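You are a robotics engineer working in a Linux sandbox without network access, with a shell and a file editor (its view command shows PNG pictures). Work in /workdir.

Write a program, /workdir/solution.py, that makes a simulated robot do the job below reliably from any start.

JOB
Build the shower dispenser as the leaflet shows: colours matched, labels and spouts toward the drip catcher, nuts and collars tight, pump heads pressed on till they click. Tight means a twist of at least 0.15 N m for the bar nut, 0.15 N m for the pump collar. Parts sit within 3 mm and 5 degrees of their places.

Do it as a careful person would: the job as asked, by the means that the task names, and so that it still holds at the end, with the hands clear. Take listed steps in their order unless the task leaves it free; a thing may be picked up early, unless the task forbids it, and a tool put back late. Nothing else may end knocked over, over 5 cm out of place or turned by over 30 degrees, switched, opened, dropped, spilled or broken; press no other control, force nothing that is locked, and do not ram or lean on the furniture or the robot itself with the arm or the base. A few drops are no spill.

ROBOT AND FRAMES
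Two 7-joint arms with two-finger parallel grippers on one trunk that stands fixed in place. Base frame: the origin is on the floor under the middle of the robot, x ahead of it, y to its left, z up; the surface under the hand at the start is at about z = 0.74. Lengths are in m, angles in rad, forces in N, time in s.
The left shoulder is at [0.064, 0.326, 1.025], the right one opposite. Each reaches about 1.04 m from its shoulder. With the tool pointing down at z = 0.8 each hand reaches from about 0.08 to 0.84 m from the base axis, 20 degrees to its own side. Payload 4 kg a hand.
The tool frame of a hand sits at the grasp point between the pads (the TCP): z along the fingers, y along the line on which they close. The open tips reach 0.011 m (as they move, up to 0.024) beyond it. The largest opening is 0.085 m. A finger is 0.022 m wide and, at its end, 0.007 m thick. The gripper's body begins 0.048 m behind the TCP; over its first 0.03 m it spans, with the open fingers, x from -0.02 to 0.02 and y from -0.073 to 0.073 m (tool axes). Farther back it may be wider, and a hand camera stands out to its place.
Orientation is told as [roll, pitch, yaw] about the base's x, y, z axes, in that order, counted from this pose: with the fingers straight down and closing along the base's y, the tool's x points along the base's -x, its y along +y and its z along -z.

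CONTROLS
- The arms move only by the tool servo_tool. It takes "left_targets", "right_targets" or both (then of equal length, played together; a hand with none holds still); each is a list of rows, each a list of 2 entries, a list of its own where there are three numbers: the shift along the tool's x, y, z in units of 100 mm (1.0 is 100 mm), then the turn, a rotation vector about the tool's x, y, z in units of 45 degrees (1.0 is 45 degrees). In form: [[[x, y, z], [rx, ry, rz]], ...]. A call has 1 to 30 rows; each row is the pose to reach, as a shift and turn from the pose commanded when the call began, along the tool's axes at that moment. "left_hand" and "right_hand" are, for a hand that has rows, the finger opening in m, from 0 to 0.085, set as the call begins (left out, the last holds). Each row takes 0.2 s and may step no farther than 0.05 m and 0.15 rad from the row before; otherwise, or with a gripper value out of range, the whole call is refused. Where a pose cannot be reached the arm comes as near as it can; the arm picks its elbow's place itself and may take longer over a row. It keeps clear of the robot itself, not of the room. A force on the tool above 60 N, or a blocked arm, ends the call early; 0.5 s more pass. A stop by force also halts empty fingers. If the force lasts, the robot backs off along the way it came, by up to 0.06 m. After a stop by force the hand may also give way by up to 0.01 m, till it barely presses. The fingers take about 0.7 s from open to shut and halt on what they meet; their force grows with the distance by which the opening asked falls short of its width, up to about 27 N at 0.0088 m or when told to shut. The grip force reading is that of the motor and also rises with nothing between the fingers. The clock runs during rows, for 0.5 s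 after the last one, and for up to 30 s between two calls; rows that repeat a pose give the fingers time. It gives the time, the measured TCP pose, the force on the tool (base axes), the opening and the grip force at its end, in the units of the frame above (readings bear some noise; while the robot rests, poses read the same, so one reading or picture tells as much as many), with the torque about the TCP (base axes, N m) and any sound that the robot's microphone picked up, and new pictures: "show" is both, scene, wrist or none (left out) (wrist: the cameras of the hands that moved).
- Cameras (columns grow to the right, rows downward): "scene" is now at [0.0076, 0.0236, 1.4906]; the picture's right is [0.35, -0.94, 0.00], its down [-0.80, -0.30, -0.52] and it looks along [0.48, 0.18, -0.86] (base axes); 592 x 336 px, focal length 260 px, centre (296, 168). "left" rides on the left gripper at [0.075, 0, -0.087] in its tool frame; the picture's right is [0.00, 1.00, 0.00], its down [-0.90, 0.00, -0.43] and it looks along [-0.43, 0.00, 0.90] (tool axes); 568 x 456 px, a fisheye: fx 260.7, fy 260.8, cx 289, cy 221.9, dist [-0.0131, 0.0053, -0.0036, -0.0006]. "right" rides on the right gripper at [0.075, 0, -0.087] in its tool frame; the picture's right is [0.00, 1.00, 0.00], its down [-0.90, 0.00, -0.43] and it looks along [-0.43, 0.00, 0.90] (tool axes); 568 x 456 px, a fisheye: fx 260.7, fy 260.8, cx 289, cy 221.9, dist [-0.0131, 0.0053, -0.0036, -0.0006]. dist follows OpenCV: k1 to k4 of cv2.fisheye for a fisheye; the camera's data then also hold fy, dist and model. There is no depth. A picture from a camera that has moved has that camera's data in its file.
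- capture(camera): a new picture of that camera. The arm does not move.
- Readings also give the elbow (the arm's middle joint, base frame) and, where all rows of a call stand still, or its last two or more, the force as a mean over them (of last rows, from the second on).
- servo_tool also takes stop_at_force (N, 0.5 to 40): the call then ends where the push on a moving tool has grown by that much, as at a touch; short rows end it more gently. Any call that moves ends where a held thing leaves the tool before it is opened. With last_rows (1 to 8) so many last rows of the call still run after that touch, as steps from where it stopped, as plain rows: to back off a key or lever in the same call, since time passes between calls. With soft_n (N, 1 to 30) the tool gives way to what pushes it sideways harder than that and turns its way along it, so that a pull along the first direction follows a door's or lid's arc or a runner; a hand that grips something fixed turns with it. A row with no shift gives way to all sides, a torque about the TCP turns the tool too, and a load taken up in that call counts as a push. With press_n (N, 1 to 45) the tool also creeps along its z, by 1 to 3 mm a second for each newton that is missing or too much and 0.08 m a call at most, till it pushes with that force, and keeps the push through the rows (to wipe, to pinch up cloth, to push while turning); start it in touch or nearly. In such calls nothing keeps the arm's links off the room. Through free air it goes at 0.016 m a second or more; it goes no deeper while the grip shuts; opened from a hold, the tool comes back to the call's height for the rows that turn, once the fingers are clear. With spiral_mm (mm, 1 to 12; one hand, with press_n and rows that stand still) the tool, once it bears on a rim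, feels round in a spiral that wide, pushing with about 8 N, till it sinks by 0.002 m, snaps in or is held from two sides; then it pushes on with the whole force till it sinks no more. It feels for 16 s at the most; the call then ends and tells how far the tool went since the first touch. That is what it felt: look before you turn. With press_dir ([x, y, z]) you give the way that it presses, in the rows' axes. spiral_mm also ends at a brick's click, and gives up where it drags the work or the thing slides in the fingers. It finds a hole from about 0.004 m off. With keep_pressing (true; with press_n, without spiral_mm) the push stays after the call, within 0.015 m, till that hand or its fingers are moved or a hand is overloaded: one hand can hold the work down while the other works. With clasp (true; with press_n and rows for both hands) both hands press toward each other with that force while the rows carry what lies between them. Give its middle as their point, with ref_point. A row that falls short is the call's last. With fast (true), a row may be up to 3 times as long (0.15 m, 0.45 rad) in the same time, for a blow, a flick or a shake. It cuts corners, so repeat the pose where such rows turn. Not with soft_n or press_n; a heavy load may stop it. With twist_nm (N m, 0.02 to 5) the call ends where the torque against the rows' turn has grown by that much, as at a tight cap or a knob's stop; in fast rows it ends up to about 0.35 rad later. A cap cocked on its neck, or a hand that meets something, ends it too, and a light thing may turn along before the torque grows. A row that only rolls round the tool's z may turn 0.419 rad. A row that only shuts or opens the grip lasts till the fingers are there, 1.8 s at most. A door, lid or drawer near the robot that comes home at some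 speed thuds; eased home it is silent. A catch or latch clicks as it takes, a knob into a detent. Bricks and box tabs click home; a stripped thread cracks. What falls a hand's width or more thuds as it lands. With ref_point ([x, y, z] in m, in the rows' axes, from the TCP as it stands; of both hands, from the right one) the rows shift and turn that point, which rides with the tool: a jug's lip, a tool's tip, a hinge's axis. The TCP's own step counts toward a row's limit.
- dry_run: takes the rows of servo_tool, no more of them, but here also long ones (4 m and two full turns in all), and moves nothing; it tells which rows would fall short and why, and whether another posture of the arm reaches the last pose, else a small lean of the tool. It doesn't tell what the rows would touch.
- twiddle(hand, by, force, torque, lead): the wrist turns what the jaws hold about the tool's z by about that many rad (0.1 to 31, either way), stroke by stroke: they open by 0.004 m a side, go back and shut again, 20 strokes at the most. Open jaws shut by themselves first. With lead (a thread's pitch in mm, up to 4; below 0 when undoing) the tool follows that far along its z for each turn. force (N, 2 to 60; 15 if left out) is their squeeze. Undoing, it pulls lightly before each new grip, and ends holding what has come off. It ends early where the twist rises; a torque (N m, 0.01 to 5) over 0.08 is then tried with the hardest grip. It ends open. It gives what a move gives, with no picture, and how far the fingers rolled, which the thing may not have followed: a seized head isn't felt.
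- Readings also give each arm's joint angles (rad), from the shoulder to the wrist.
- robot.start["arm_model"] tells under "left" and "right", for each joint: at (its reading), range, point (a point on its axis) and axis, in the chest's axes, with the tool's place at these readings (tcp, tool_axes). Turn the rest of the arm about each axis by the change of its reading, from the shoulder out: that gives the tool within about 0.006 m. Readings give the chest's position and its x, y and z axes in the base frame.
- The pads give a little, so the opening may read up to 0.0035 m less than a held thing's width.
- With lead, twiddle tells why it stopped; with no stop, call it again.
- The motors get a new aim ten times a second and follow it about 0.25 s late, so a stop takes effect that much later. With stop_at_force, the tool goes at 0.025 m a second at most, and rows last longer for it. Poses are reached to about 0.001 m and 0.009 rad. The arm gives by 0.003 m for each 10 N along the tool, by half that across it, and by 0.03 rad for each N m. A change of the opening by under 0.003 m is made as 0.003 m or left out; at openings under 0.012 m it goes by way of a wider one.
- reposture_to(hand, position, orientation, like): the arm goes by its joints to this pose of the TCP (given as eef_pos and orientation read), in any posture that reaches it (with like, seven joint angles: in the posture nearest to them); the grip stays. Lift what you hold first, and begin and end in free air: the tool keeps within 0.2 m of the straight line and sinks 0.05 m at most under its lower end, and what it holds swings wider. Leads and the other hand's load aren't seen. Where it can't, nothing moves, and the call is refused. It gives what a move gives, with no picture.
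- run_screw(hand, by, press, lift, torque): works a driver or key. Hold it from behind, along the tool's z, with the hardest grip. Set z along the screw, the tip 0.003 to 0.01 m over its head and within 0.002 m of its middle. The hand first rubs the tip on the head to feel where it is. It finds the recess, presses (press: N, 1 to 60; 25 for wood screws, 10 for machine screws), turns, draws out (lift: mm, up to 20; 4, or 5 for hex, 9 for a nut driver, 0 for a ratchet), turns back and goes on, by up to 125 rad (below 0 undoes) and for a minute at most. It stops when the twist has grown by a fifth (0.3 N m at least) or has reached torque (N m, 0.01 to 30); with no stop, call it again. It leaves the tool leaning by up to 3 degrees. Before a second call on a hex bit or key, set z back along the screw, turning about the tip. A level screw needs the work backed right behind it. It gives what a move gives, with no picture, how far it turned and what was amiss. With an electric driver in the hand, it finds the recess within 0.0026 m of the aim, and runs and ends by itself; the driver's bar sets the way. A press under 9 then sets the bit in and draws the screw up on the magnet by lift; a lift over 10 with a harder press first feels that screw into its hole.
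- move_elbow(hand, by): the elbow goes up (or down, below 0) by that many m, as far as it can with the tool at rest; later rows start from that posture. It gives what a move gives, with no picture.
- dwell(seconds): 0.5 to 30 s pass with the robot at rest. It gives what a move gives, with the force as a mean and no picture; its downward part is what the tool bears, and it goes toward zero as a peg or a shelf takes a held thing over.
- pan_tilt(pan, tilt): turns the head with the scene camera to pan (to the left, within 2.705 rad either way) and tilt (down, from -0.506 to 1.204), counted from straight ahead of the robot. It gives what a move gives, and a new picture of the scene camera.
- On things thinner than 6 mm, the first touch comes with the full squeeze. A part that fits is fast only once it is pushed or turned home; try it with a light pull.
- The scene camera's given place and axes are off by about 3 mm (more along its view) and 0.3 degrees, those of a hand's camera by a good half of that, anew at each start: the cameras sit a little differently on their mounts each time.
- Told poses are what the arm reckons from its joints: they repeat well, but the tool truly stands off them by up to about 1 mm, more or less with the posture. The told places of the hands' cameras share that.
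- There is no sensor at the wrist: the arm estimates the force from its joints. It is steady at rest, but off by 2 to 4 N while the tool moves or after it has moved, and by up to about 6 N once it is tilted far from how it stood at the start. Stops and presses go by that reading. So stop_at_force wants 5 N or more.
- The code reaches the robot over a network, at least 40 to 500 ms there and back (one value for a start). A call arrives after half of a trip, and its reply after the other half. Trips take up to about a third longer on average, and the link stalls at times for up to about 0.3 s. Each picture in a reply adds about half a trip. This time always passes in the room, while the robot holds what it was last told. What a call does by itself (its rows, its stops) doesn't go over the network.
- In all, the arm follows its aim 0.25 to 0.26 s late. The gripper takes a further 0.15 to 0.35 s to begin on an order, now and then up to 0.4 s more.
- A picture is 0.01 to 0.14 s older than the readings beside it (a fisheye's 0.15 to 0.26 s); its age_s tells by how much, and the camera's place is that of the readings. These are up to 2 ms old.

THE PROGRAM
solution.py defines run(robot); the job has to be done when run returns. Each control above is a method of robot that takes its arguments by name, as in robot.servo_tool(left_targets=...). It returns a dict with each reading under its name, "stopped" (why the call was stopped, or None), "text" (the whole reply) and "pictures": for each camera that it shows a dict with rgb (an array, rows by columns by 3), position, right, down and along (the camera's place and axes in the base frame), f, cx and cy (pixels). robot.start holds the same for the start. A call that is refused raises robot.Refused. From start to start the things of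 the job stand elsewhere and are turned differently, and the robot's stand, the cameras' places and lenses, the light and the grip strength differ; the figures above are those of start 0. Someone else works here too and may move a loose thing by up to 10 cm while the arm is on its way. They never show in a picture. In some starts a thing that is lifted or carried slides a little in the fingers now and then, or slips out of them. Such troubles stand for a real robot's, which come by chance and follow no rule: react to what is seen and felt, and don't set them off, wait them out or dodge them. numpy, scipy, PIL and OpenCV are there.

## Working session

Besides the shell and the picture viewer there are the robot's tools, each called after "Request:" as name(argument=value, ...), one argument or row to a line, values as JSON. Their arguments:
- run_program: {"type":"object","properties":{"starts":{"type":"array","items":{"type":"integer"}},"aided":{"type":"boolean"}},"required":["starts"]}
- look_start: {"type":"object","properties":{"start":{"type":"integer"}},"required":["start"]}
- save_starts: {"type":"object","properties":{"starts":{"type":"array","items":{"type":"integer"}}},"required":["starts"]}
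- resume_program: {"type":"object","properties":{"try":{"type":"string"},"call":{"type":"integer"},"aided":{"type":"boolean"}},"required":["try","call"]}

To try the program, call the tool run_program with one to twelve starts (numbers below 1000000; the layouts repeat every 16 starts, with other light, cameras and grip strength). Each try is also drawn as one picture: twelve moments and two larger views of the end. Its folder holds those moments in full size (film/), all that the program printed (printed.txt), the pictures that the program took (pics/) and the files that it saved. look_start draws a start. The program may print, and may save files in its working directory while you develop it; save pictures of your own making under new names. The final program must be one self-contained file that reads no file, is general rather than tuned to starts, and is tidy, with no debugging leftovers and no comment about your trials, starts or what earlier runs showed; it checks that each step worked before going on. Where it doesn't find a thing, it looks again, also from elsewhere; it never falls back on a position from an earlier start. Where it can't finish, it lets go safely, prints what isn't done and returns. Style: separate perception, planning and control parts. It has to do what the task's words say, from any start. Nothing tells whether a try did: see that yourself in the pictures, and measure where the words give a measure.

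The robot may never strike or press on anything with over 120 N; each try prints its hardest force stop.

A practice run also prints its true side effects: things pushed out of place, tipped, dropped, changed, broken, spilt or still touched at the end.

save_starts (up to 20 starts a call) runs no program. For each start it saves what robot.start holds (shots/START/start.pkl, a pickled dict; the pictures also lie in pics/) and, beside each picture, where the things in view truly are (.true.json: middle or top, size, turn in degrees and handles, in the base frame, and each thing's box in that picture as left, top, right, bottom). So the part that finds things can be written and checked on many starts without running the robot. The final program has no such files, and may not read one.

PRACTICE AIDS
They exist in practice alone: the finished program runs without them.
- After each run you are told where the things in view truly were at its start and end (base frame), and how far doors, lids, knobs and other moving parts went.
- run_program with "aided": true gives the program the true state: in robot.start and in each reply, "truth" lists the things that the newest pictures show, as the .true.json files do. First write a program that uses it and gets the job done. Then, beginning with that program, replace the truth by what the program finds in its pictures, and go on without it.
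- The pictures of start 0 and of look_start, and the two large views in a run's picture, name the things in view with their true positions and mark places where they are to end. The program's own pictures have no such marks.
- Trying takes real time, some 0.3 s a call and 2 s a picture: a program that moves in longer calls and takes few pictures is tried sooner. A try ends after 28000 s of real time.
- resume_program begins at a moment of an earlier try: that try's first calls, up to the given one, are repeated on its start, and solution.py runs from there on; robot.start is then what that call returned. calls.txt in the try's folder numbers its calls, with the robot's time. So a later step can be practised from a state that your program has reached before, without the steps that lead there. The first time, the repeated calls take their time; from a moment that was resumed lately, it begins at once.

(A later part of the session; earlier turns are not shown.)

```bash
cd /workdir && sed -n 1,420p src/c_perception*
```

```text
# =============================================================================
# Perception: shapes are found by matching their edges in hand camera pictures
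# =============================================================================

SEEN, FOUND = 0.45, 0.55    # least scores: where a thing is expected, and elsewhere


def edge_field(image, valid):
    """Per pixel: the edge's doubled direction as a vector that is about 1 long
    on the ridge of any clear edge, and the edge's plain strength."""
    smooth = cv2.GaussianBlur(image, (0, 0), 0.7)
    gx, gy = cv2.Sobel(smooth, -1, 1, 0) / 8, cv2.Sobel(smooth, -1, 0, 1) / 8
    xx, yy, xy = (gx * gx).sum(2), (gy * gy).sum(2), (gx * gy).sum(2)
    grain = np.percentile((xx + yy)[valid], 30) if valid.any() else 1.0
    scale = valid / (cv2.dilate(xx + yy, np.ones((3, 3))) + 5 * grain + 1)
    return np.dstack([(xx - yy) * scale, 2 * xy * scale, np.sqrt(xx + yy)]).astype(np.float32)


def lookup(image, pixels, interpolation=cv2.INTER_LINEAR):
    pixels = np.atleast_3d(pixels).astype(np.float32)
    return cv2.remap(image, pixels[..., 0], pixels[..., 1], interpolation)


class View:
    """One fisheye picture, with the hand and what it holds masked out."""

    def __init__(self, picture, mount, hand_pose, opening, held=None):
        self.picture, self.hand_pose = picture, hand_pose
        self.rgb = picture["rgb"].astype(np.float32)
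        self.remount(mount)
        rows, columns = np.indices(self.rgb.shape[:2])
        lens = np.hypot(columns - picture["cx"], rows - picture["cy"]) < 1.03 * picture["f"]
        lens[:3], lens[-3:], lens[:, :3], lens[:, -3:] = False, False, False, False
        gripper = [b for b in hand_blocks(opening) if b.x == 0 and b.top > -0.09]
        self.beside_hand = self.without(lens, gripper, hand_pose)
        self.beside_load = (self.without(self.beside_hand, held[0].blocks, held[1])
                            if held else self.beside_hand)
        self.edges = edge_field(self.rgb, lens)

    def remount(self, mount):
        """Corrects the told camera pose by a shift and a turn in its own frame."""
        told = np.column_stack([self.picture[key] for key in ("right", "down", "along")])
        self.eye = self.picture["position"] + told @ mount[:3]
        self.axes = told @ turned(mount[3:])

    def project(self, points):
        picture = self.picture
        x, y, z = np.moveaxis((points - self.eye) @ self.axes, -1, 0)
        radius = np.hypot(x, y) + 1e-12
        angle = np.arctan2(radius, z)
        gain = angle * np.polyval([*picture["dist"][::-1], 1], angle ** 2) / radius
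        return np.stack([picture["cx"] + picture["f"] * gain * x,
                         picture["cy"] + picture["fy"] * gain * y], -1)

    def without(self, mask, blocks, pose):
        hidden = np.zeros(mask.shape, np.uint8)
        for block in blocks:
            outline = cv2.convexHull(self.project(carry(pose, block.corners())).astype(np.int32))
            cv2.fillConvexPoly(hidden, outline, 1)
        return mask & (cv2.dilate(hidden, np.ones((5, 5))) == 0)

    def ignore(self, things):
        """Masks out the edges of known things, so that they aren't taken for another's."""
        lines = np.zeros(self.beside_load.shape, np.uint8)
        for thing in things:
            for shape in [thing.shape] + ([thing.kind.rescue.solid] if thing.kind.rescue else []):
                edges = shape.look(carry(inverse(thing.pose), self.eye), True)[0]
                half = edges[:, ALONG] * edges[:, SHARE, None] / 2
                ends = carry(thing.pose, np.stack([edges[:, POINT] - half, edges[:, POINT] + half], 1))
                cv2.polylines(lines, np.rint(self.project(ends)).astype(np.int32), False, 1, 2)
        self.beside_load = self.beside_load & (lines == 0)

    def sees(self, points, in_hand=False):
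        mask = self.beside_hand if in_hand else self.beside_load
        pixels = self.project(points).reshape(-1, points.shape[-2], 2)
        return lookup(mask.astype(np.uint8), pixels, cv2.INTER_NEAREST).reshape(points.shape[:-1]) > 0

    def colours(self, points):
        """The colours of those of the points that are in sight."""
        return lookup(self.rgb, self.project(points)[None])[0][self.sees(points)]


class Fit(NamedTuple):
    pose: np.ndarray
    score: float    # about 1 where all edges in sight match, about 0 by chance
    seen: float     # the length of edge in sight, as a share of all in one view


class Trace:
    """The edges of a posed shape that one view should show, and how they move
    in the picture, across themselves, when the shape is nudged."""

    def __init__(self, view, shape, pose, in_hand=False):
        self.view = view
        edges, weights = shape.look(carry(inverse(pose), view.eye), in_hand)
        shown = view.sees(carry(pose, edges[:, POINT]), in_hand) if len(edges) else []
        self.edges, self.weights = edges[shown], (weights * edges[:, SHARE] / 0.002)[shown]
        self.seen = self.weights.sum() * 0.002 / shape.edge_length
        self.locate(self.edges, pose)

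    def locate(self, edges, pose):
        self.points = carry(pose, edges[:, POINT])
        self.pixels = self.view.project(self.points)
        along = self.view.project(self.points + 1e-4 * edges[:, ALONG] @ pose[:3, :3].T) - self.pixels
        self.across = along[:, ::-1] * (1, -1) / np.linalg.norm(along, axis=1, keepdims=True)
        self.lever = self.points - pose[:3, 3]

    def rates(self):
        """Pixels across each edge per unit of twist."""
        moved = self.view.project(self.points + 1e-4 * np.eye(3)[:, None]) - self.pixels
        shift = np.sum(moved * self.across, axis=2).T / 1e-4
        return np.hstack([shift, np.cross(self.lever, shift)])

    def profiles(self, offsets):
        """The evidence of a parallel edge, and its strength, at offsets across."""
        pixels = self.pixels[:, None] + offsets[:, None] * self.across[:, None]
        found = lookup(self.view.edges, pixels, cv2.INTER_CUBIC)
        x, y = self.across[:, :1], self.across[:, 1:]
        return found[..., 0] * (x * x - y * y) + found[..., 1] * 2 * x * y, found[..., 2]

    def nearest_edges(self, span):
        """The offset of the picture's edge from each sample, and the trust in it."""
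        offsets = np.arange(-span - 1, span + 1.01, 0.5)
        evidence, strength = self.profiles(offsets)
        left, middle, right = strength[:, :-2], strength[:, 1:-1], strength[:, 2:]
        merit = (middle >= left) * (middle > right) * np.maximum(evidence[:, 1:-1], 0)
        best = np.argmax(merit * np.sqrt(np.abs(middle)) * np.exp(-(offsets[1:-1] / span) ** 2), axis=1)
        left, middle, right, merit = (a[np.arange(len(best)), best] for a in (left, middle, right, merit))
        between = np.clip((left - right) / (2 * (left - 2 * middle + right) - 1e-6), -1, 1)
        return offsets[1:-1][best] + 0.5 * between, merit


def traces_of(views, shape, pose, in_hand=False):
    traces = [Trace(view, shape, pose, in_hand) for view in views]
    return [trace for trace in traces if len(trace.edges) >= 6]


def fit(views, shape, pose, leeway, in_hand=False):
    """Refines a pose. The rows of leeway are the twists by which it may be off."""
    leeway, amounts = np.asarray(leeway), np.zeros(len(leeway))
    for stage, span in enumerate((None, 2.0, 1.5, 1.5)):
        now = nudged(pose, amounts @ leeway)
        if stage < 2:
            traces = traces_of(views, shape, now, in_hand)
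        if not traces:
            return Fit(pose, 0.0, 0.0)
        for trace in traces:
            trace.locate(trace.edges, now)
        rates = np.vstack([trace.rates() for trace in traces]) @ leeway.T
        weights = np.concatenate([trace.weights for trace in traces])
        if span is None:
            amounts = best_guess(traces, rates, weights)
            continue
        offsets, trust = np.hstack([trace.nearest_edges(span) for trace in traces])
        change = np.zeros_like(amounts)
        for scale in (1.0, 0.6, 0.4, 0.3, 0.3):
            pull = weights * trust / (1 + ((offsets - rates @ change) / scale) ** 2) / 0.5 ** 2
            change = np.linalg.solve(rates.T * pull @ rates + np.eye(len(change)),
                                     rates.T * pull @ offsets - amounts)
        amounts = amounts + change
    evidence = np.concatenate([trace.profiles(np.array([-0.5, 0, 0.5]))[0].max(axis=1)
                               for trace in traces])
    return Fit(nudged(pose, amounts @ leeway), np.average(evidence, weights=weights),
               max(trace.seen for trace in traces))


def best_guess(traces, rates, weights):
    """Tries poses all over the leeway and returns the one with most evidence."""
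    span = int(min(np.abs(rates).sum(axis=1).max() + 1, 24))
    evidence = np.vstack([trace.profiles(np.arange(-span, span + 0.1, 0.5))[0] for trace in traces])
    evidence = cv2.GaussianBlur(evidence, (7, 1), 1.2)
    some = slice(None, None, 1 + len(weights) // 400)
    rates, weights, evidence = rates[some], weights[some], evidence[some]
    best, random = np.zeros(rates.shape[1]), np.random.default_rng(0)
    for spread in (1.0, 0.3, 0.1):
        guesses = best + spread * random.uniform(-1, 1, (1000, len(best)))
        guesses[0] = best
        index = np.clip(np.rint(2 * (guesses @ rates.T + span)), 0, 4 * span).astype(int)
        support = evidence[np.arange(len(weights)), index] @ weights / weights.sum()
        best = guesses[np.argmax(support - 0.01 * (guesses ** 2).sum(axis=1))]
    return best


def sliding(shape, reach, turn=None):
    """The leeway of a thing that lies on a level surface."""
    leeway = np.diag([reach, reach, 0, 0, 0, reach / shape.radius if turn is None else turn])
    return leeway[[0, 1, 5] if shape.period else [0, 1]]


def lying(thing, pose, reach, rise=0.003):
    """The leeway of a thing whose height is in doubt too; a head may also rock."""
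    rocking = [np.r_[0, 0, 0, 0.08 * pose[:3, 0]]] if thing.kind is HEADS else []
    return np.vstack([sliding(thing.shape, reach), [0, 0, rise, 0, 0, 0], *rocking])


def gripped(pose, hand_pose, slide, tilt, play):
    """The leeway of a part between the pads: it may slide and turn on them."""
    x, y, z = hand_pose[:3, :3].T
    pads = carry(hand_pose, (0, 0, 0.015))
    shifts = [np.r_[shift, 0, 0, 0] for shift in (slide * x, 0.0005 * y, slide * z)]
    turns = [np.r_[np.cross(turn, pose[:3, 3] - pads), turn] for turn in (tilt * y, play * x, play * z)]
    return np.array(shifts + turns)


def grip_seen(view, kind, pose):
    """The pose of a held part that was at this pose unless it has slid."""
    shape, hand = kind.held or kind.shape, view.hand_pose
    toward = bearing(carry(inverse(pose), view.eye))
    facing = upright((0, 0, 0), toward - wrap(toward, shape.period) if shape.period else toward)
    pose = pose @ facing
    firm = fit([view], shape, pose, gripped(pose, hand, 0.0005, kind.play, kind.play), in_hand=True)
    steps = gripped(pose, hand, 0.006, 0.09, 0)[[0, 2, 3]]
    slid, downward = [], (-1, 0, 1) if firm.score > 0.6 else range(-1, 5)
    for counts in product((-1, 0, 1), downward, (-1, 0, 1)):
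        start = nudged(pose, counts @ steps)
        found = fit([view], shape, start, gripped(start, hand, 0.0035, 0.05, kind.play), in_hand=True)
        moved = carry(inverse(pose) @ found.pose, [(0, 0, 0), (0, 0, shape.top)]) - [(0, 0, 0), (0, 0, shape.top)]
        slid.append((found.score * min(found.seen / max(firm.seen, 0.01) + 0.2, 1) - 5 * np.abs(moved).max(), found))
    merit, found = max(slid, key=lambda option: option[0])
    best = found if merit > firm.score + 0.06 else firm
    return best._replace(pose=best.pose @ inverse(facing))


def calibrate(views, pose):
    """The camera's true mount and the stand's pose, from views all round its dots."""
    marks = []
    for view in views:
        own = fit([view], DOTS, pose, np.diag([0.008, 0.008, 0.007, 0, 0, 0.03])[[0, 1, 2, 5]])
        if own.score < 0.6:
            return None
        trace = Trace(view, DOTS, own.pose)
        offsets, trust = trace.nearest_edges(2.0)
        marks.append((trace, trace.pixels + offsets[:, None] * trace.across,
                      np.sqrt(trace.weights * trust)))

    def stand_pose(x):
        return nudged(pose, np.array([x[6], x[7], 0, 0, 0, x[8]]))

    def misfit(x):
        errors = [x[:6] / 0.003]
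        for trace, pixels, trust in marks:
            trace.view.remount(x[:6])
            rims = trace.edges[:, POINT] + x[9] * trace.edges[:, OUTWARD]
            model = trace.view.project(carry(stand_pose(x), rims))
            errors.append(trust * np.sum((model - pixels) * trace.across, axis=1) / 0.3)
        return np.concatenate(errors)

    found = least_squares(misfit, np.zeros(10), loss="soft_l1", x_scale=0.001)
    return (found.x[:6], stand_pose(found.x)) if np.median(np.abs(found.fun)) < 1.0 else None


class Plan:
    """Views laid onto level planes over a stretch of the table, for wide searches."""

    def __init__(self, views, low, high, cell=0.0015, steep=4):
        self.views, self.low, self.cell, self.steep = views, np.array(low[:2]), cell, steep
        self.fields, self.searches = {}, {}
        self.xs, self.ys = (np.arange(low[k], high[k], cell) for k in (0, 1))
        self.size = cv2.getOptimalDFTSize(len(self.ys)), cv2.getOptimalDFTSize(len(self.xs))

    def field(self, z):
        """The spectrum of the mean edge field at a height; steep views count most."""
        key = round(z / 0.002)
        if key not in self.fields:
            total = np.zeros((len(self.ys), len(self.xs), 3), np.float32)
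            for view in self.views:
                height = view.eye[2] - z
                near = [np.flatnonzero(np.abs(axis - view.eye[k]) < height)
                        for k, axis in enumerate((self.xs, self.ys))]
                if min(map(len, near)) < 8:
                    continue
                x, y = np.meshgrid(self.xs[near[0]], self.ys[near[1]])
                points = np.dstack([x, y, np.full_like(x, z)])
                slant = np.hypot(x - view.eye[0], y - view.eye[1]) / height
                valid = view.sees(points) & (slant < 1)
                weight = valid * np.exp(-self.steep * slant ** 2)
                found = edge_field(lookup(view.rgb, view.project(points), cv2.INTER_CUBIC), valid)
                found[..., 2] = 1
                total[np.ix_(near[1], near[0])] += found * weight[..., None]
            mean = cv2.GaussianBlur(total[..., :2] / (total[..., 2:] + 0.01), (0, 0), 0.7)
            self.fields[key] = fft2(mean[..., 0] + 1j * mean[..., 1], self.size)
        return self.fields[key]

    def guesses(self, shape, rest):
        key = shape, rest.tobytes()
        if key not in self.searches:
            self.searches[key] = [pose for _, pose in self.search(shape, rest, shape.period, 8)]
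        return self.searches[key]

    def search(self, shape, rest, sweep, count):
        """The likeliest poses of a shape that rests as in the pose rest, slid anywhere
        on the plan and turned by up to sweep, with their scores."""
        edges = shape.look(carry(inverse(rest), UP * 10))[0]
        yaws = np.arange(0, sweep or 1e-9, 3 * self.cell / shape.radius)
        heights = carry(rest, edges[:, POINT])[:, 2]
        levels = np.round(heights / 0.008)
        layers = [(levels == level, self.field(heights[levels == level].mean())) for level in np.unique(levels)]
        size = self.size
        best, best_yaw = np.full(size, -1.0), np.zeros(size)
        for yaw in yaws:
            pose = upright((0, 0, 0), yaw) @ rest
            cells = np.rint(carry(pose, edges[:, POINT]) / self.cell).astype(int)
            along = edges[:, ALONG] @ pose[:3, :3].T
            votes = -np.exp(2j * np.arctan2(along[:, 1], along[:, 0])) * edges[:, SHARE]
            product = 0
            for chosen, transform in layers:
                stamp = np.zeros(size, np.complex64)
                np.add.at(stamp, (cells[chosen, 1] % size[0], cells[chosen, 0] % size[1]), votes[chosen])
                product = product + transform * np.conj(fft2(stamp))
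            score = ifft2(product).real / edges[:, SHARE].sum()
            best_yaw[score > best] = yaw
            best = np.maximum(best, score)
        poses = []
        for _ in range(count):
            row, column = np.unravel_index(np.argmax(best), size)
            place = (*(self.low + self.cell * np.array([column, row])), 0)
            poses.append((best[row, column], upright(place, best_yaw[row, column]) @ rest))
            cv2.circle(best, (int(column), int(row)), int(0.01 / self.cell), -1.0, -1)
        return poses


def closest_views(views, shape, pose, count=2):
    top = carry(pose, [(0, 0, shape.top)])
    return sorted((view for view in views if view.sees(top)[0]),
                  key=lambda view: spacing(view.eye, top[0]))[:count]


def colour_at(views, pose, radius, height):
    """The name of the colour on a level circle, or None if it is grey."""
    circle = carry(pose, arc([0, 0, height], radius, 0)[:, POINT])
    colours = np.vstack([view.colours(circle) for view in views] + [np.zeros((1, 3))])
    chroma = (colours - colours.min(axis=1, keepdims=True)) / (colours.max(axis=1, keepdims=True) + 20)
    vivid = np.median(chroma[chroma.max(axis=1) >= np.median(chroma.max(axis=1))], axis=0)
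    return COLOURS[np.argmax(vivid)] if vivid.max() > 0.15 else None


def has_label(view, pose):
    """Whether the front of the flask is paler than its shoulder, as the label is."""
    def saturation(points):
        colours = view.colours(carry(pose, points))
        return np.median(np.ptp(colours, axis=1) / (colours.max(axis=1) + 5)) if len(colours) else np.nan

    patch = [(x, -0.025, z) for x in np.linspace(-0.014, 0.014, 8) for z in np.linspace(0.03, 0.06, 8)]
    above_patch = [(x, -0.025, 0.082) for x in np.linspace(-0.014, 0.014, 8)]
    return saturation(patch) < 0.6 * saturation(above_patch)


def sighted(views, thing, pose, reach):
    """The thing's fit near a pose, if it is there and of the right colour."""
    views = closest_views(views, thing.shape, pose)
    found = fit(views, thing.shape, pose, lying(thing, pose, reach))
    if found.score < SEEN or found.seen < 0.2:
        return None
    if thing.colour and colour_at(views, found.pose, *thing.kind.paint) != thing.colour:
        return None
    return found


def levels(kind):
    """A kind's rests, and the same on the bare table."""
    return [*kind.rests, *(frame(UP * (TABLE - TRAY)) @ rest for rest in kind.rests
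                           if TABLE < rest[2, 3] < TRAY + 0.003)]


def resting_as(level, pose):
    return upright(at_height(pose[:3, 3], 0), yaw_of(pose)) @ level


def settled(views, thing, pose):
    """The fit of the thing at rest on its tray or else on the table, if the pose is
    about that high."""
    if not thing.kind.rescue:
        return resting_as(thing.kind.rests[0], pose)
    views, rests = closest_views(views, thing.shape, pose), levels(thing.kind)
    for group in (rests[:len(thing.kind.rests)], rests[len(thing.kind.rests):]):
        if any(-0.0028 < pose[2, 3] - rest[2, 3] < 0.004 for rest in group):
            fits = [fit(views, thing.shape, resting_as(rest, pose), sliding(thing.shape, 0.002))
                    for rest in group if abs(pose[2, 3] - rest[2, 3]) < 0.0065]
            return max(fits, key=lambda found: found.score).pose
    return pose


def seated(views, kind, pose):
    """The fit of a part that was set down at this pose and may have been held up."""
    tilts = [np.r_[0, 0, 0, 0.1 * pose[:3, 0]], np.r_[0, 0, 0, 0.02 * pose[:3, 1]]] if kind.long else []
    fits = [fit(views, kind.shape, nudged(pose, np.r_[UP * rise, 0, 0, 0]),
                np.vstack([sliding(kind.shape, 0.003), [0, 0, 0.004, 0, 0, 0], *tilts]))
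            for rise in (0.0, 0.006, 0.012)]
    best = max(fits, key=lambda found: found.score - 5 * abs(found.pose[2, 3] - pose[2, 3]))
    return best if best.score > SEEN and best.seen > 0.15 else None


def overlap(shape, pose, other):
    """Whether the middle of a posed shape falls on another thing."""
    middle = carry(inverse(other.pose) @ pose, (0, 0, shape.top / 2))
    return any(block.margin(middle) < 0.008 or block._replace(holes=()).margin(middle) < 0
               for block in other.shape.blocks)


def discover(plan, thing, others):
    """The best fit of a thing anywhere on the plan where no other thing is."""
    guesses = [pose for rest in thing.kind.rests for pose in plan.guesses(thing.shape, rest)
               if not any(overlap(thing.shape, pose, other) for other in others)]
    fits = [sighted(plan.views, thing, pose, 0.003) for pose in guesses]
    return max((found for found in fits if found and found.score > FOUND), default=None,
               key=lambda found: found.score - 8 * min(abs(found.pose[2, 3] - level[2, 3])
                                                       for level in levels(thing.kind)))


def postures(solid, floor):
    """Poses of a solid that lies any way up on a floor, but for their yaw."""
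    for tilt in np.linspace(0, np.pi, 9):
        for spin in np.linspace(0, solid.period, 1 + int(solid.period * np.sin(tilt) / 0.45), False):
            axes = turned([tilt, 0, 0]) @ turned(UP * spin)
            height = -((solid.hull - solid.middle) @ axes[2]).min()
            if height < 0.07:
                yield frame(UP * (floor + height) - axes @ solid.middle, axes)
```

```bash
cd /workdir && sed -n 420,470p src/c_perception* && cat src/d_planning*
```

```text
def tumbling(solid, pose, reach):
    """The leeway of a thing of which nothing is sure."""
    lever = pose[:3, 3] - carry(pose, solid.middle)
    arms = [np.linalg.norm(np.cross(solid.hull - solid.middle, axis), axis=1).max() for axis in np.eye(3)]
    turns = [axis * min(2.5 * reach / arm, 50 * reach) for axis, arm in zip(pose[:3, :3].T, arms)]
    return np.vstack([np.diag([reach, reach, 2.5 * reach, 0, 0, 0])[:3],
                      *(np.r_[np.cross(turn, lever), turn] for turn in turns[:3 if solid.period else 2])])


def fallen_fit(views, thing, pose):
    """The fit of a fallen thing near a pose, and its merit; no merit if the colour is wrong."""
    solid = thing.kind.rescue.solid
    middle = carry(pose, [solid.middle])
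    views = sorted((view for view in views if view.sees(middle, in_hand=True)[0]),
                   key=lambda view: spacing(view.eye, middle[0]))[:4]
    rough = fit(views, solid, pose, tumbling(solid, pose, 0.004)).pose
    found = fit(views, solid, rough, tumbling(solid, rough, 0.002))
    right = not thing.colour or colour_at(views, found.pose, *thing.kind.paint) == thing.colour
    sunk = max(TABLE - 0.002 - carry(found.pose, solid.hull)[:, 2].min(), 0)
    return right * (found.score - 0.3 - 20 * sunk) * min(found.seen, 2.0), found


def discover_fallen(views, thing, low, high, floors):
    """The best fit of a thing that lies any way up in an area, at about one of these heights."""
    solid, plan = thing.kind.rescue.solid, Plan(views, low, high, 0.002, 12)
    guesses = [guess for floor in floors for rest in postures(solid, floor)
               for guess in plan.search(solid, rest, solid.period if abs(rest[2, 2]) > 0.99 else TURN, 3)]
    poses = [] if thing.pose is None else [thing.pose]
    for _, pose in sorted(guesses, key=lambda guess: -guess[0]):
        alike = [spacing(carry(pose, solid.middle), carry(other, solid.middle)) < 0.015 for other in poses]
        if len(poses) < 36 and sum(alike) < 12:
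            poses.append(pose)
    merit, found = max((fallen_fit(views, thing, pose) for pose in poses), key=lambda option: option[0])
    flipped = fallen_fit(views, thing, found.pose @ frame(2 * solid.middle, turned([np.pi, 0, 0])))[1]
    found = max(found, flipped, key=lambda way: way.pose[2, 2] if thing.kind.rescue.two_faced
                else (way.score - 0.4) * way.seen)
    return found if merit > 0.1 else None


def standing(views, thing, found):
    """The pose of a thing that was found as fallen, if it stands as it should after all."""
    solid, fits = thing.kind.rescue.solid, []
    for level in levels(thing.kind):
        pose = resting_as(level, found.pose)
        if np.abs(carry(pose, solid.hull) - carry(found.pose, solid.hull)).max() < 0.009:
            fits.append(fit(views, solid, pose, sliding(solid, 0.003)))
    best = max(fits, key=lambda level: level.score, default=None)
    return best.pose if best and best.score > found.score - 0.06 else None


# =============================================================================
# Planning: where the hand can be, and how to hold a part for its seat
# =============================================================================

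TABLE_AREA = np.array([(0.15, -0.45), (0.85, 0.90)])
LOOSE_AREA = np.array([(0.22, -0.40), (0.74, 0.85)])    # where a fallen part may get to
OVER_LOOSE_THINGS = TABLE + 0.150       # nothing that may have been moved stands as high
ROOMY, TAKING, LEAVING, SNUG = 0.020, 0.012, 0.008, 0.006   # by how much the fingers open round a part
WIDEST = 0.085
SIGHT_LINE = np.linspace(CAMERA, (0, 0, 0.025), 60)


class Load(NamedTuple):
    """A thing in the hand."""
    thing: Thing
    in_tool: np.ndarray
    span: float
    makeshift: bool = False     # whether the grip will only do for setting it aside
    home: np.ndarray = None     # the pose at which it may be put back


class Grasp(NamedTuple):
    cost: float
    load: Load = None           # the thing as it will lie in the hand
    opening: float = None
    blind: bool = False         # whether something hides the thing from the camera

    @property
    def pose(self):
        return self.load.thing.pose @ inverse(self.load.in_tool)


class Reach:
    """The poses that the arm takes easily, with its elbow up."""

    UPPER_ARM, FOREARM, WRIST = 0.421, 0.314, 0.310

    def __init__(self, shoulder):
        self.shoulder = shoulder
        self.back = np.inf      # the x from which the leaflet's board slopes up

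    def middle_yaw(self, position):
        return bearing(position - self.shoulder) + np.pi

    def hand(self, pose):
        return hand_of(pose, self.middle_yaw(pose[:3, 3]))

    def allows(self, hand):
        fingers = hand.pose[:3, 2]
        wrist = hand.position - self.WRIST * fingers
        arm = wrist - self.shoulder
        length, out = np.linalg.norm(arm), np.hypot(*arm[:2])
        if not 0.27 < length < 0.712 or out < 0.12 or fingers[2] > -0.5 or hand.position[0] < 0.16:
            return False
        if wrist[0] + 0.06 > self.back + 0.55 * (wrist[2] - TABLE):
            return False
        rise, gap = np.arctan2(arm[2], out), (self.UPPER_ARM ** 2 - self.FOREARM ** 2) / length
        upper_slope = rise + np.arccos((length + gap) / (2 * self.UPPER_ARM))
        fore_slope = rise - np.arccos((length - gap) / (2 * self.FOREARM))
        forearm = np.cos(fore_slope) * heading(bearing(arm)) + np.sin(fore_slope) * UP
        return upper_slope < 1.62 and forearm @ fingers > np.cos(1.95)

    def strain(self, hand):
        """Small for an upright hand with the wrist joint in the middle of its range."""
        return (abs(hand.yaw - self.middle_yaw(hand.position)) / np.pi) ** 4 + np.hypot(hand.pitch, hand.roll)


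@lru_cache(maxsize=None)
def hand_skin(opening):
    points = np.vstack([block.skin() for block in hand_blocks(opening)])
    return points[points[:, 2] > -0.175]


@lru_cache(maxsize=None)
def shape_skin(shape):
    return np.vstack([block.skin() for block in shape.blocks])


def bulk(opening, load=None):
    """Points over the hand and its load, in the tool frame."""
    points = hand_skin(round(opening, 3))
    return np.vstack([points, carry(load.in_tool, shape_skin(load.thing.shape))]) if load else points


class Relief:
    """A height map of the known things, grown sideways by several margins."""

    CELL, MARGINS = 0.001, (0.002, 0.005, 0.009, 0.016)

    def __init__(self, things):
        self.low, high = TABLE_AREA
        heights = np.full(np.rint((high - self.low) / self.CELL).astype(int)[::-1], TABLE, np.float32)
        outlines = [carry(thing.pose, block.corners()) for thing in things for block in thing.shape.blocks]
        for corners in sorted(outlines, key=lambda corners: corners[:, 2].max()):
            cv2.fillConvexPoly(heights, cv2.convexHull(self.cells(corners)), corners[:, 2].max())
        sizes = [1 + 2 * round(margin / self.CELL) for margin in self.MARGINS]
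        self.maps = np.dstack([cv2.dilate(heights, cv2.getStructuringElement(cv2.MORPH_ELLIPSE, (n, n)))
                               for n in sizes])

    def cells(self, points):
        return np.rint((points[:, :2] - self.low) / self.CELL).astype(np.int32)

    def headroom(self, points, hand):
        """Per point of the tool frame and per margin, the height over what is below."""
        points = carry(hand.pose, points)
        x, y = np.clip(self.cells(points), 0, np.array(self.maps.shape[1::-1]) - 1).T
        return points[:, 2:] - self.maps[y, x]

    def crowding(self, points, hand):
        """0 in the open, more near things, infinite where the hand would touch."""
        inside = (self.headroom(points, hand) < 0).sum(axis=0)
        return np.inf if inside[0] else np.sqrt(inside[1:]) @ (0.15, 0.05, 0.02)

    def clear_height(self, points, hand):
        """The lowest height of the TCP at which the hand is well clear here."""
        return hand.position[2] - self.headroom(points, hand)[:, -1].min() + 0.012

    def cruise_height(self, points, start, goal):
        """The lowest height of the TCP for a safe straight move between two places."""
        ends = np.array([np.r_[hand.position[:2], 0, hand[1:]] for hand in (start, goal)])
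        count = 2 + int(np.abs(ends[1] - ends[0]) @ (100, 100, 0, 12, 12, 12))
        hands = [Hand(row[:3], *row[3:]) for row in np.linspace(*ends, count)]
        return max(max(self.clear_height(points, hand),
                       OVER_LOOSE_THINGS - carry(hand.pose, points)[:, 2].min()) for hand in hands)


def askew(kind, yaw):
    return kind is HEADS and abs(np.cos(yaw)) > 0.1


def grip(kind, yaw, pitch):
    """The tool's pose in a part's frame. A leaning finger is set with its low
    corner near the part's axis, so that the pads cover as much as they can; on a
    head that is taken askew, the fingers keep off the spout."""
    axes = Hand(np.zeros(3), yaw, pitch).pose[:3, :3]
    off_middle = -0.006 * np.clip(pitch / 0.3, -1, 1)
    if askew(kind, yaw):
        off_middle = 0.0065 * np.sign(np.sin(yaw))
    low_corner = 0.011 * abs(np.sin(pitch)) + off_middle * np.sin(pitch)
    height = kind.tips + max(low_corner - kind.dip, 0)
    return frame(UP * height - axes @ (off_middle, 0, tip_reach(kind.span)), axes)


def peek(hand, thing):
    """The hand raised from a grasp till the fingertips are just over the thing."""
    top = carry(thing.pose, thing.shape.hull)[:, 2].max()
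    return hand.raised(top + 0.012 - carry(hand.pose, (0, 0, tip_reach(thing.kind.span)))[2])


def between_pads(planned, reached):
    """A part's pose in the tool frame once the pads have centred and squared it."""
    off = reached @ inverse(planned)
    return frame(off[:3, 3] * (1, 0, 1), turned(turn_of(off[:3, :3]) * (0, 1, 0))) @ planned


def pinch(thing, waist, closing, lean):
    """The tool's pose, leaning about the line on which it closes, with the pads over a
    point of a thing; the thing's width there; and how far the tips reach past the point."""
    extent = np.vstack([block.corners() for block in thing.shape.blocks
                        if block.bottom - 0.011 < waist[2] < block.top + 0.011]) @ closing
    middle = waist + closing * ((extent.min() + extent.max()) / 2 - waist @ closing)
    across, span = thing.pose[:3, :3] @ closing, np.ptp(extent)
    level = Hand(np.zeros(3), bearing(across) - TURN / 4, 0, np.arcsin(np.clip(across[2], -1, 1)))
    axes = level.pose[:3, :3] @ turned([0, lean, 0])
    skin = (shape_skin(thing.shape) - middle) @ thing.pose[:3, :3].T @ axes
    depth = min(0.011, skin[np.abs(skin[:, 0]) < 0.011, 2].max() - 0.0007)
    return frame(carry(thing.pose, middle) - axes[:, 2] * (tip_reach(span) - depth), axes), span, depth


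class Planner:
    """Chooses hand poses that are in reach and clear of the known things."""

    LEANS = (0.0, 0.15, 0.3, 0.45, 0.6, 0.75, -0.15, -0.3, -0.45, -0.6, -0.75)
    STEEP_LEANS = (0.0, 0.3, 0.6, 0.87, 1.0, -0.3, -0.58, -0.7)

    def __init__(self, reach, things):
        self.reach, self.things, self.relief = reach, things, Relief(things)
        self.landings = {}

    def cost(self, hand, load, slack):
        """Of coming down to this pose for a part, or going up from it."""
        lowest = carry(hand.pose @ load.in_tool, load.thing.shape.hull)[:, 2].min()
        lifted = hand.raised(max(OVER_LOOSE_THINGS - lowest, load.thing.kind.entry + 0.03))
        if not (self.reach.allows(hand) and self.reach.allows(lifted)):
            return np.inf
        return self.reach.strain(hand) + self.relief.crowding(bulk(min(load.span + slack, WIDEST)), hand)

    def seating(self, load, seat):
        """The cheapest way round to set a load on its seat: (cost, its pose there)."""
        kind = load.thing.kind
        if load.makeshift:
            return np.inf, None
        poses = [seat @ upright((0, 0, 0), k * TURN / kind.seatings) for k in range(kind.seatings)]
        costs = [self.cost(self.reach.hand(pose @ inverse(load.in_tool)), load, LEAVING) for pose in poses]
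        return min(costs), poses[np.argmin(costs)]

    def landing(self, load, places):
        """The cheapest way to set a load aside, as near upright as the grip allows:
        (cost, its pose there)."""
        shape = load.thing.shape
        key = np.rint(carry(load.in_tool, [shape.middle, shape.middle + 0.03 * UP]) / 0.003).tobytes()
        if key not in self.landings:
            self.landings[key] = min(self.set_downs(load, places), key=lambda way: way[0],
                                     default=(np.inf, None))
        return self.landings[key]

    def set_downs(self, load, places):
        """The ways to set a load down. On its side, it has to lie so that it can be stood up."""
        shape = load.thing.shape
        for up in load.thing.kind.rescue.landings:
            x, y, z = load.in_tool[:3, :3] @ up
            pitch = np.arctan2(x, -z)
            if abs(y) > 0.1 or not -0.73 < pitch < 1.02:
                continue
            for place, yaw in product(places, ANY_YAW[::2]):
                tool = Hand(np.zeros(3), yaw, pitch).pose
                foot = carry(tool @ load.in_tool, shape.hull)[:, 2].min()
                fall = max(foot - carry(tool, bulk(load.span))[:, 2].min(), 0)
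                tool[:3, 3] = place - at_height(carry(tool @ load.in_tool, shape.middle), foot - fall)
                hand, pose = self.reach.hand(tool), tool @ load.in_tool
                if fall > 0.007 or self.relief.headroom(carry(load.in_tool, shape_skin(shape)),
                                                        hand)[:, 2].min() < 0:
                    continue
                cost = self.cost(hand, load, LEAVING) + 300 * fall + 10 * (1 - up[2])
                if abs(up[2]) < 0.5:
                    righting = Hand(hand.position + 0.01 * UP, bearing(pose[:3, 2]), 1.0)
                    cost += self.cost(self.reach.hand(righting.pose), load, ROOMY)
                yield cost, pose

    def takings(self, thing):
        """The ways to take a thing that stands as it should."""
        kind = thing.kind
        for yaw, lean, station in product(kind.grips, self.LEANS, kind.stations):
            tool = frame((station, 0, 0)) @ grip(kind, yaw, lean)
            hand, load = self.reach.hand(thing.pose @ tool), Load(thing, inverse(tool), kind.span)
            for slack, price in ((TAKING, 0.0), (SNUG, 1.0)):
                cost = self.cost(hand, load, slack) + price
                if np.isfinite(cost):
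                    blind = self.relief.headroom(SIGHT_LINE, peek(hand, thing))[:, 1].min() < 0
                    cost += 2 * abs(lean) + 10 * abs(station) + 1.5 * blind + askew(kind, yaw)
                    yield Grasp(cost, load, kind.span + slack, blind)

    def pinchings(self, thing):
        """The ways to take a thing that lies any way up. The hand is raised off what is
        under it, as long as the pads still cover the thing. Such a grip will do for
        the seat only on a long part that lies level, and on a core, which can't stand."""
        rescue, with_thing = thing.kind.rescue, Relief([*self.things, thing])
        makeshift = not (thing.kind is CORES or (thing.kind.long and tilt_of(thing.pose) < 0.3))
        for (rank, waist), closing in product(enumerate(rescue.waists), rescue.closings):
            slope = abs(thing.pose[2, :3] @ closing)
            for lean, slack in product(self.STEEP_LEANS if slope < 0.55 else (), (ROOMY, TAKING, SNUG)):
                tool, span, depth = pinch(thing, np.array(waist), closing, lean)
                hand, opening = self.reach.hand(tool), min(span + slack, WIDEST)
                rise = max(0.0015 - min(with_thing.headroom(bulk(opening), hand)[:, 0].min(),
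                                        self.relief.headroom(bulk(span), hand)[:, 0].min()), 0)
                cover = depth * np.cos(lean) + 0.011 * abs(np.sin(lean)) - rise
                if cover > 0.0015:
                    hand = hand.raised(rise)
                    load = Load(thing, inverse(hand.pose) @ thing.pose, span, makeshift)
                    cost = (self.cost(hand, load, slack) + 4 * slope + 0.002 / cover + 0.2 * rank
                            + 100 * (ROOMY - slack) + 40 * max(span - thing.kind.span, 0) + 0.5 * (lean < 0))
                    yield Grasp(cost, load, opening)

    def grasp(self, thing, seat, places, shunned=()):
        """The cheapest way to take a thing to its seat or, failing that, to one of the
        places. Hands like the shunned ones have failed before."""
        def price(option):
            return option.cost + sum((option.pose[:3, 1] @ other[:3, 1]) ** 2 * option.pose[:3, 2] @ other[:3, 2]
                                     for other in shunned)

        best = Grasp(np.inf)
        for ways in (self.pinchings,) if thing.fallen else (self.takings, self.pinchings):
            for option in [] if best.load else sorted(ways(thing), key=price):
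                if price(option) >= best.cost - 0.1:
                    break
                onward = np.inf if seat is None else self.seating(option.load, seat)[0]
                if np.isinf(onward) and price(option) + 10 < best.cost:
                    onward = 10 + self.landing(option.load, places)[0]
                if price(option) + onward < best.cost:
                    best = option._replace(cost=price(option) + onward)
        return best

    def vantage(self, hand, point, points, floor=None):
        """A pose, turned like the hand, with the camera over a point or as nearly as
        the arm allows, and as low as is safe; None if there is none."""
        over = at_height(point, 0) - at_height(carry(hand.pose, CAMERA), 0)
        for share in (1.0, 0.6, 0.3, 0.0):
            there = hand.at(hand.position + share * over)
            lowest = (self.relief.cruise_height(points, there, there) if floor is None
                      else max(self.relief.clear_height(points, there), floor))
            for rise in (0.0, 0.03, 0.06):
                if self.reach.allows(there.at_height(lowest + rise)):
                    return there.at_height(lowest + rise)
        return None

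    def overlook(self, point, points, floor=None, yaw=None):
        """A vantage over a point, leaning if the point is too far for an upright hand."""
        middle = self.reach.middle_yaw(point)
        yaw = middle if yaw is None else middle + wrap(yaw - middle)
        hands = [self.vantage(Hand(point, yaw, lean), point, points, floor) for lean in self.LEANS]
        return min((hand for hand in hands if hand), default=None,
                   key=lambda hand: abs(hand.pitch) + 10 * spacing(carry(hand.pose, CAMERA), point))


def survey_hands(shift):
    """Poses from which the camera sees the whole table, in a loop."""
    places = [(0.36, 0.72), (0.37, 0.50), (0.39, 0.28), (0.36, 0.06), (0.36, -0.16)]
    places += [(0.52, y) for y in (-0.08, 0.12, 0.32, 0.52, 0.72)]
    return [Hand(np.array([x + shift[0], y + shift[1], 1.02]), TURN / 4) for x, y in places]


def places_over(low, high):
    """Places all over an area, in rows there and back."""
    xs, ys = (np.linspace(low[k] + 0.07, high[k] - 0.07, round((high[k] - low[k]) / 0.125)) for k in (0, 1))
    return [np.array([x, y, TABLE]) for k, x in enumerate(xs) for y in ys[::(-1) ** k]]


def places_round(reach, centre, radius):
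    """Places on those sides of a point from which the camera can look back at it."""
    return [centre + radius * heading(reach.middle_yaw(centre) + k * TURN / 4) for k in (1, 2, 3)]


def calibration_hands(reach, stand):
    """High and low poses for the open hand, with the camera all round the stand."""
    centre, along = stand[:3, 3], stand[:3, 0]
    middle = reach.middle_yaw(centre)
    across = middle + wrap(yaw_of(stand) + TURN / 4 - middle, np.pi)
    diagonals = middle + wrap(yaw_of(stand) - middle, TURN / 4) + (np.arange(4) - 1.5) * TURN / 4
    high = [Hand(centre + side * 0.08 * along + 0.06 * heading(across) + 0.17 * UP, across)
            for side in (-1, 1)]
    high += [Hand(centre + 0.21 * UP, yaw) for yaw in diagonals]
    return ([hand for hand in high if reach.allows(hand)],
            [Hand(centre + 0.07 * UP, yaw) for yaw in diagonals[::-1]])


class Scene:
    """What is known of the things on the table. A thing that is in the hand, or
    hasn't been found, has no pose."""

    def __init__(self, reach):
        self.reach = reach
        self.stand, self.rack = Thing(STANDS), Thing(RACKS)
        self.loose = [Thing(BARS), Thing(CATCHERS),
                      *(Thing(kind, colour) for kind in (FLASKS, RINGS) for colour in COLOURS),
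                      *(Thing(kind) for kind in [COLLARS] * 3 + [HEADS] * 3 + [NUTS] * 2)]
        self.trays = Thing(SQUARE_TRAYS), Thing(WIDE_TRAYS)

    def unpack_rack(self):
        self.rack.shape = RACK
        self.loose += [Thing(CORES, pose=self.rack.pose @ frame(hole)) for hole in RACK_HOLES]

    def fitted(self, part, step):
        self.loose.remove(part)
        self.stand.shape = self.stand.shape.with_parts([(part.shape, step.seat)])

    def known(self, but=None):
        return [thing for thing in (self.stand, self.rack, *self.loose)
                if thing.pose is not None and thing is not but]

    def planner(self, but=None):
        return Planner(self.reach, self.known(but) + [tray for tray in self.trays if tray.pose is not None])

    def gap(self, point, thing):
        """How far a point is from a thing, seen from above."""
        return np.hypot(*(carry(thing.pose, shape_skin(thing.shape)) - point)[:, :2].T).min()

    def places(self, but=None):
        """The roomiest places for setting a thing aside: on the square tray, away from
        the bar's supports, and on the table beside it, away from the stand."""
        tray = self.trays[0]
        if tray.pose is None:
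            return []
        pose = upright(tray.position + 0.001 * UP, wrap(yaw_of(tray.pose), TURN / 4))
        away = np.sign(tray.position[1] - self.stand.position[1])
        on_tray = carry(pose, list(product((-0.015, 0.03, 0.075), np.linspace(-0.07, 0.07, 5), [TRAY - TABLE])))
        room = [min(self.gap(place, thing) for thing in self.known(but)) for place in on_tray]
        roomy = [on_tray[k] for k in np.argsort(room)[-5:] if room[k] > 0.055]
        return [*roomy, *carry(pose, [(x, 0.21 * away, 0) for x in (-0.04, 0.03)])]

    def seat(self, step):
        return self.stand.pose @ frame(step.seat)

    def start(self, step):
        """The pose from which the step's part is screwed or pressed on, or its seat."""
        return self.seat(step) @ frame(UP * step.kind.drive)

    def sits(self, part, step, raised=0.0):
        """Whether a part is on its seat, or above it by no more than it may be raised."""
        off = inverse(self.seat(step)) @ part.pose
        period, hull = part.shape.period, part.shape.hull
        rise = (carry(off, hull) - hull)[:, 2].max()
        return (np.hypot(*off[:2, 3]) < 0.0035 and rise < raised + 0.0033
                and (not period or abs(wrap(yaw_of(off), period)) < 0.07))
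```

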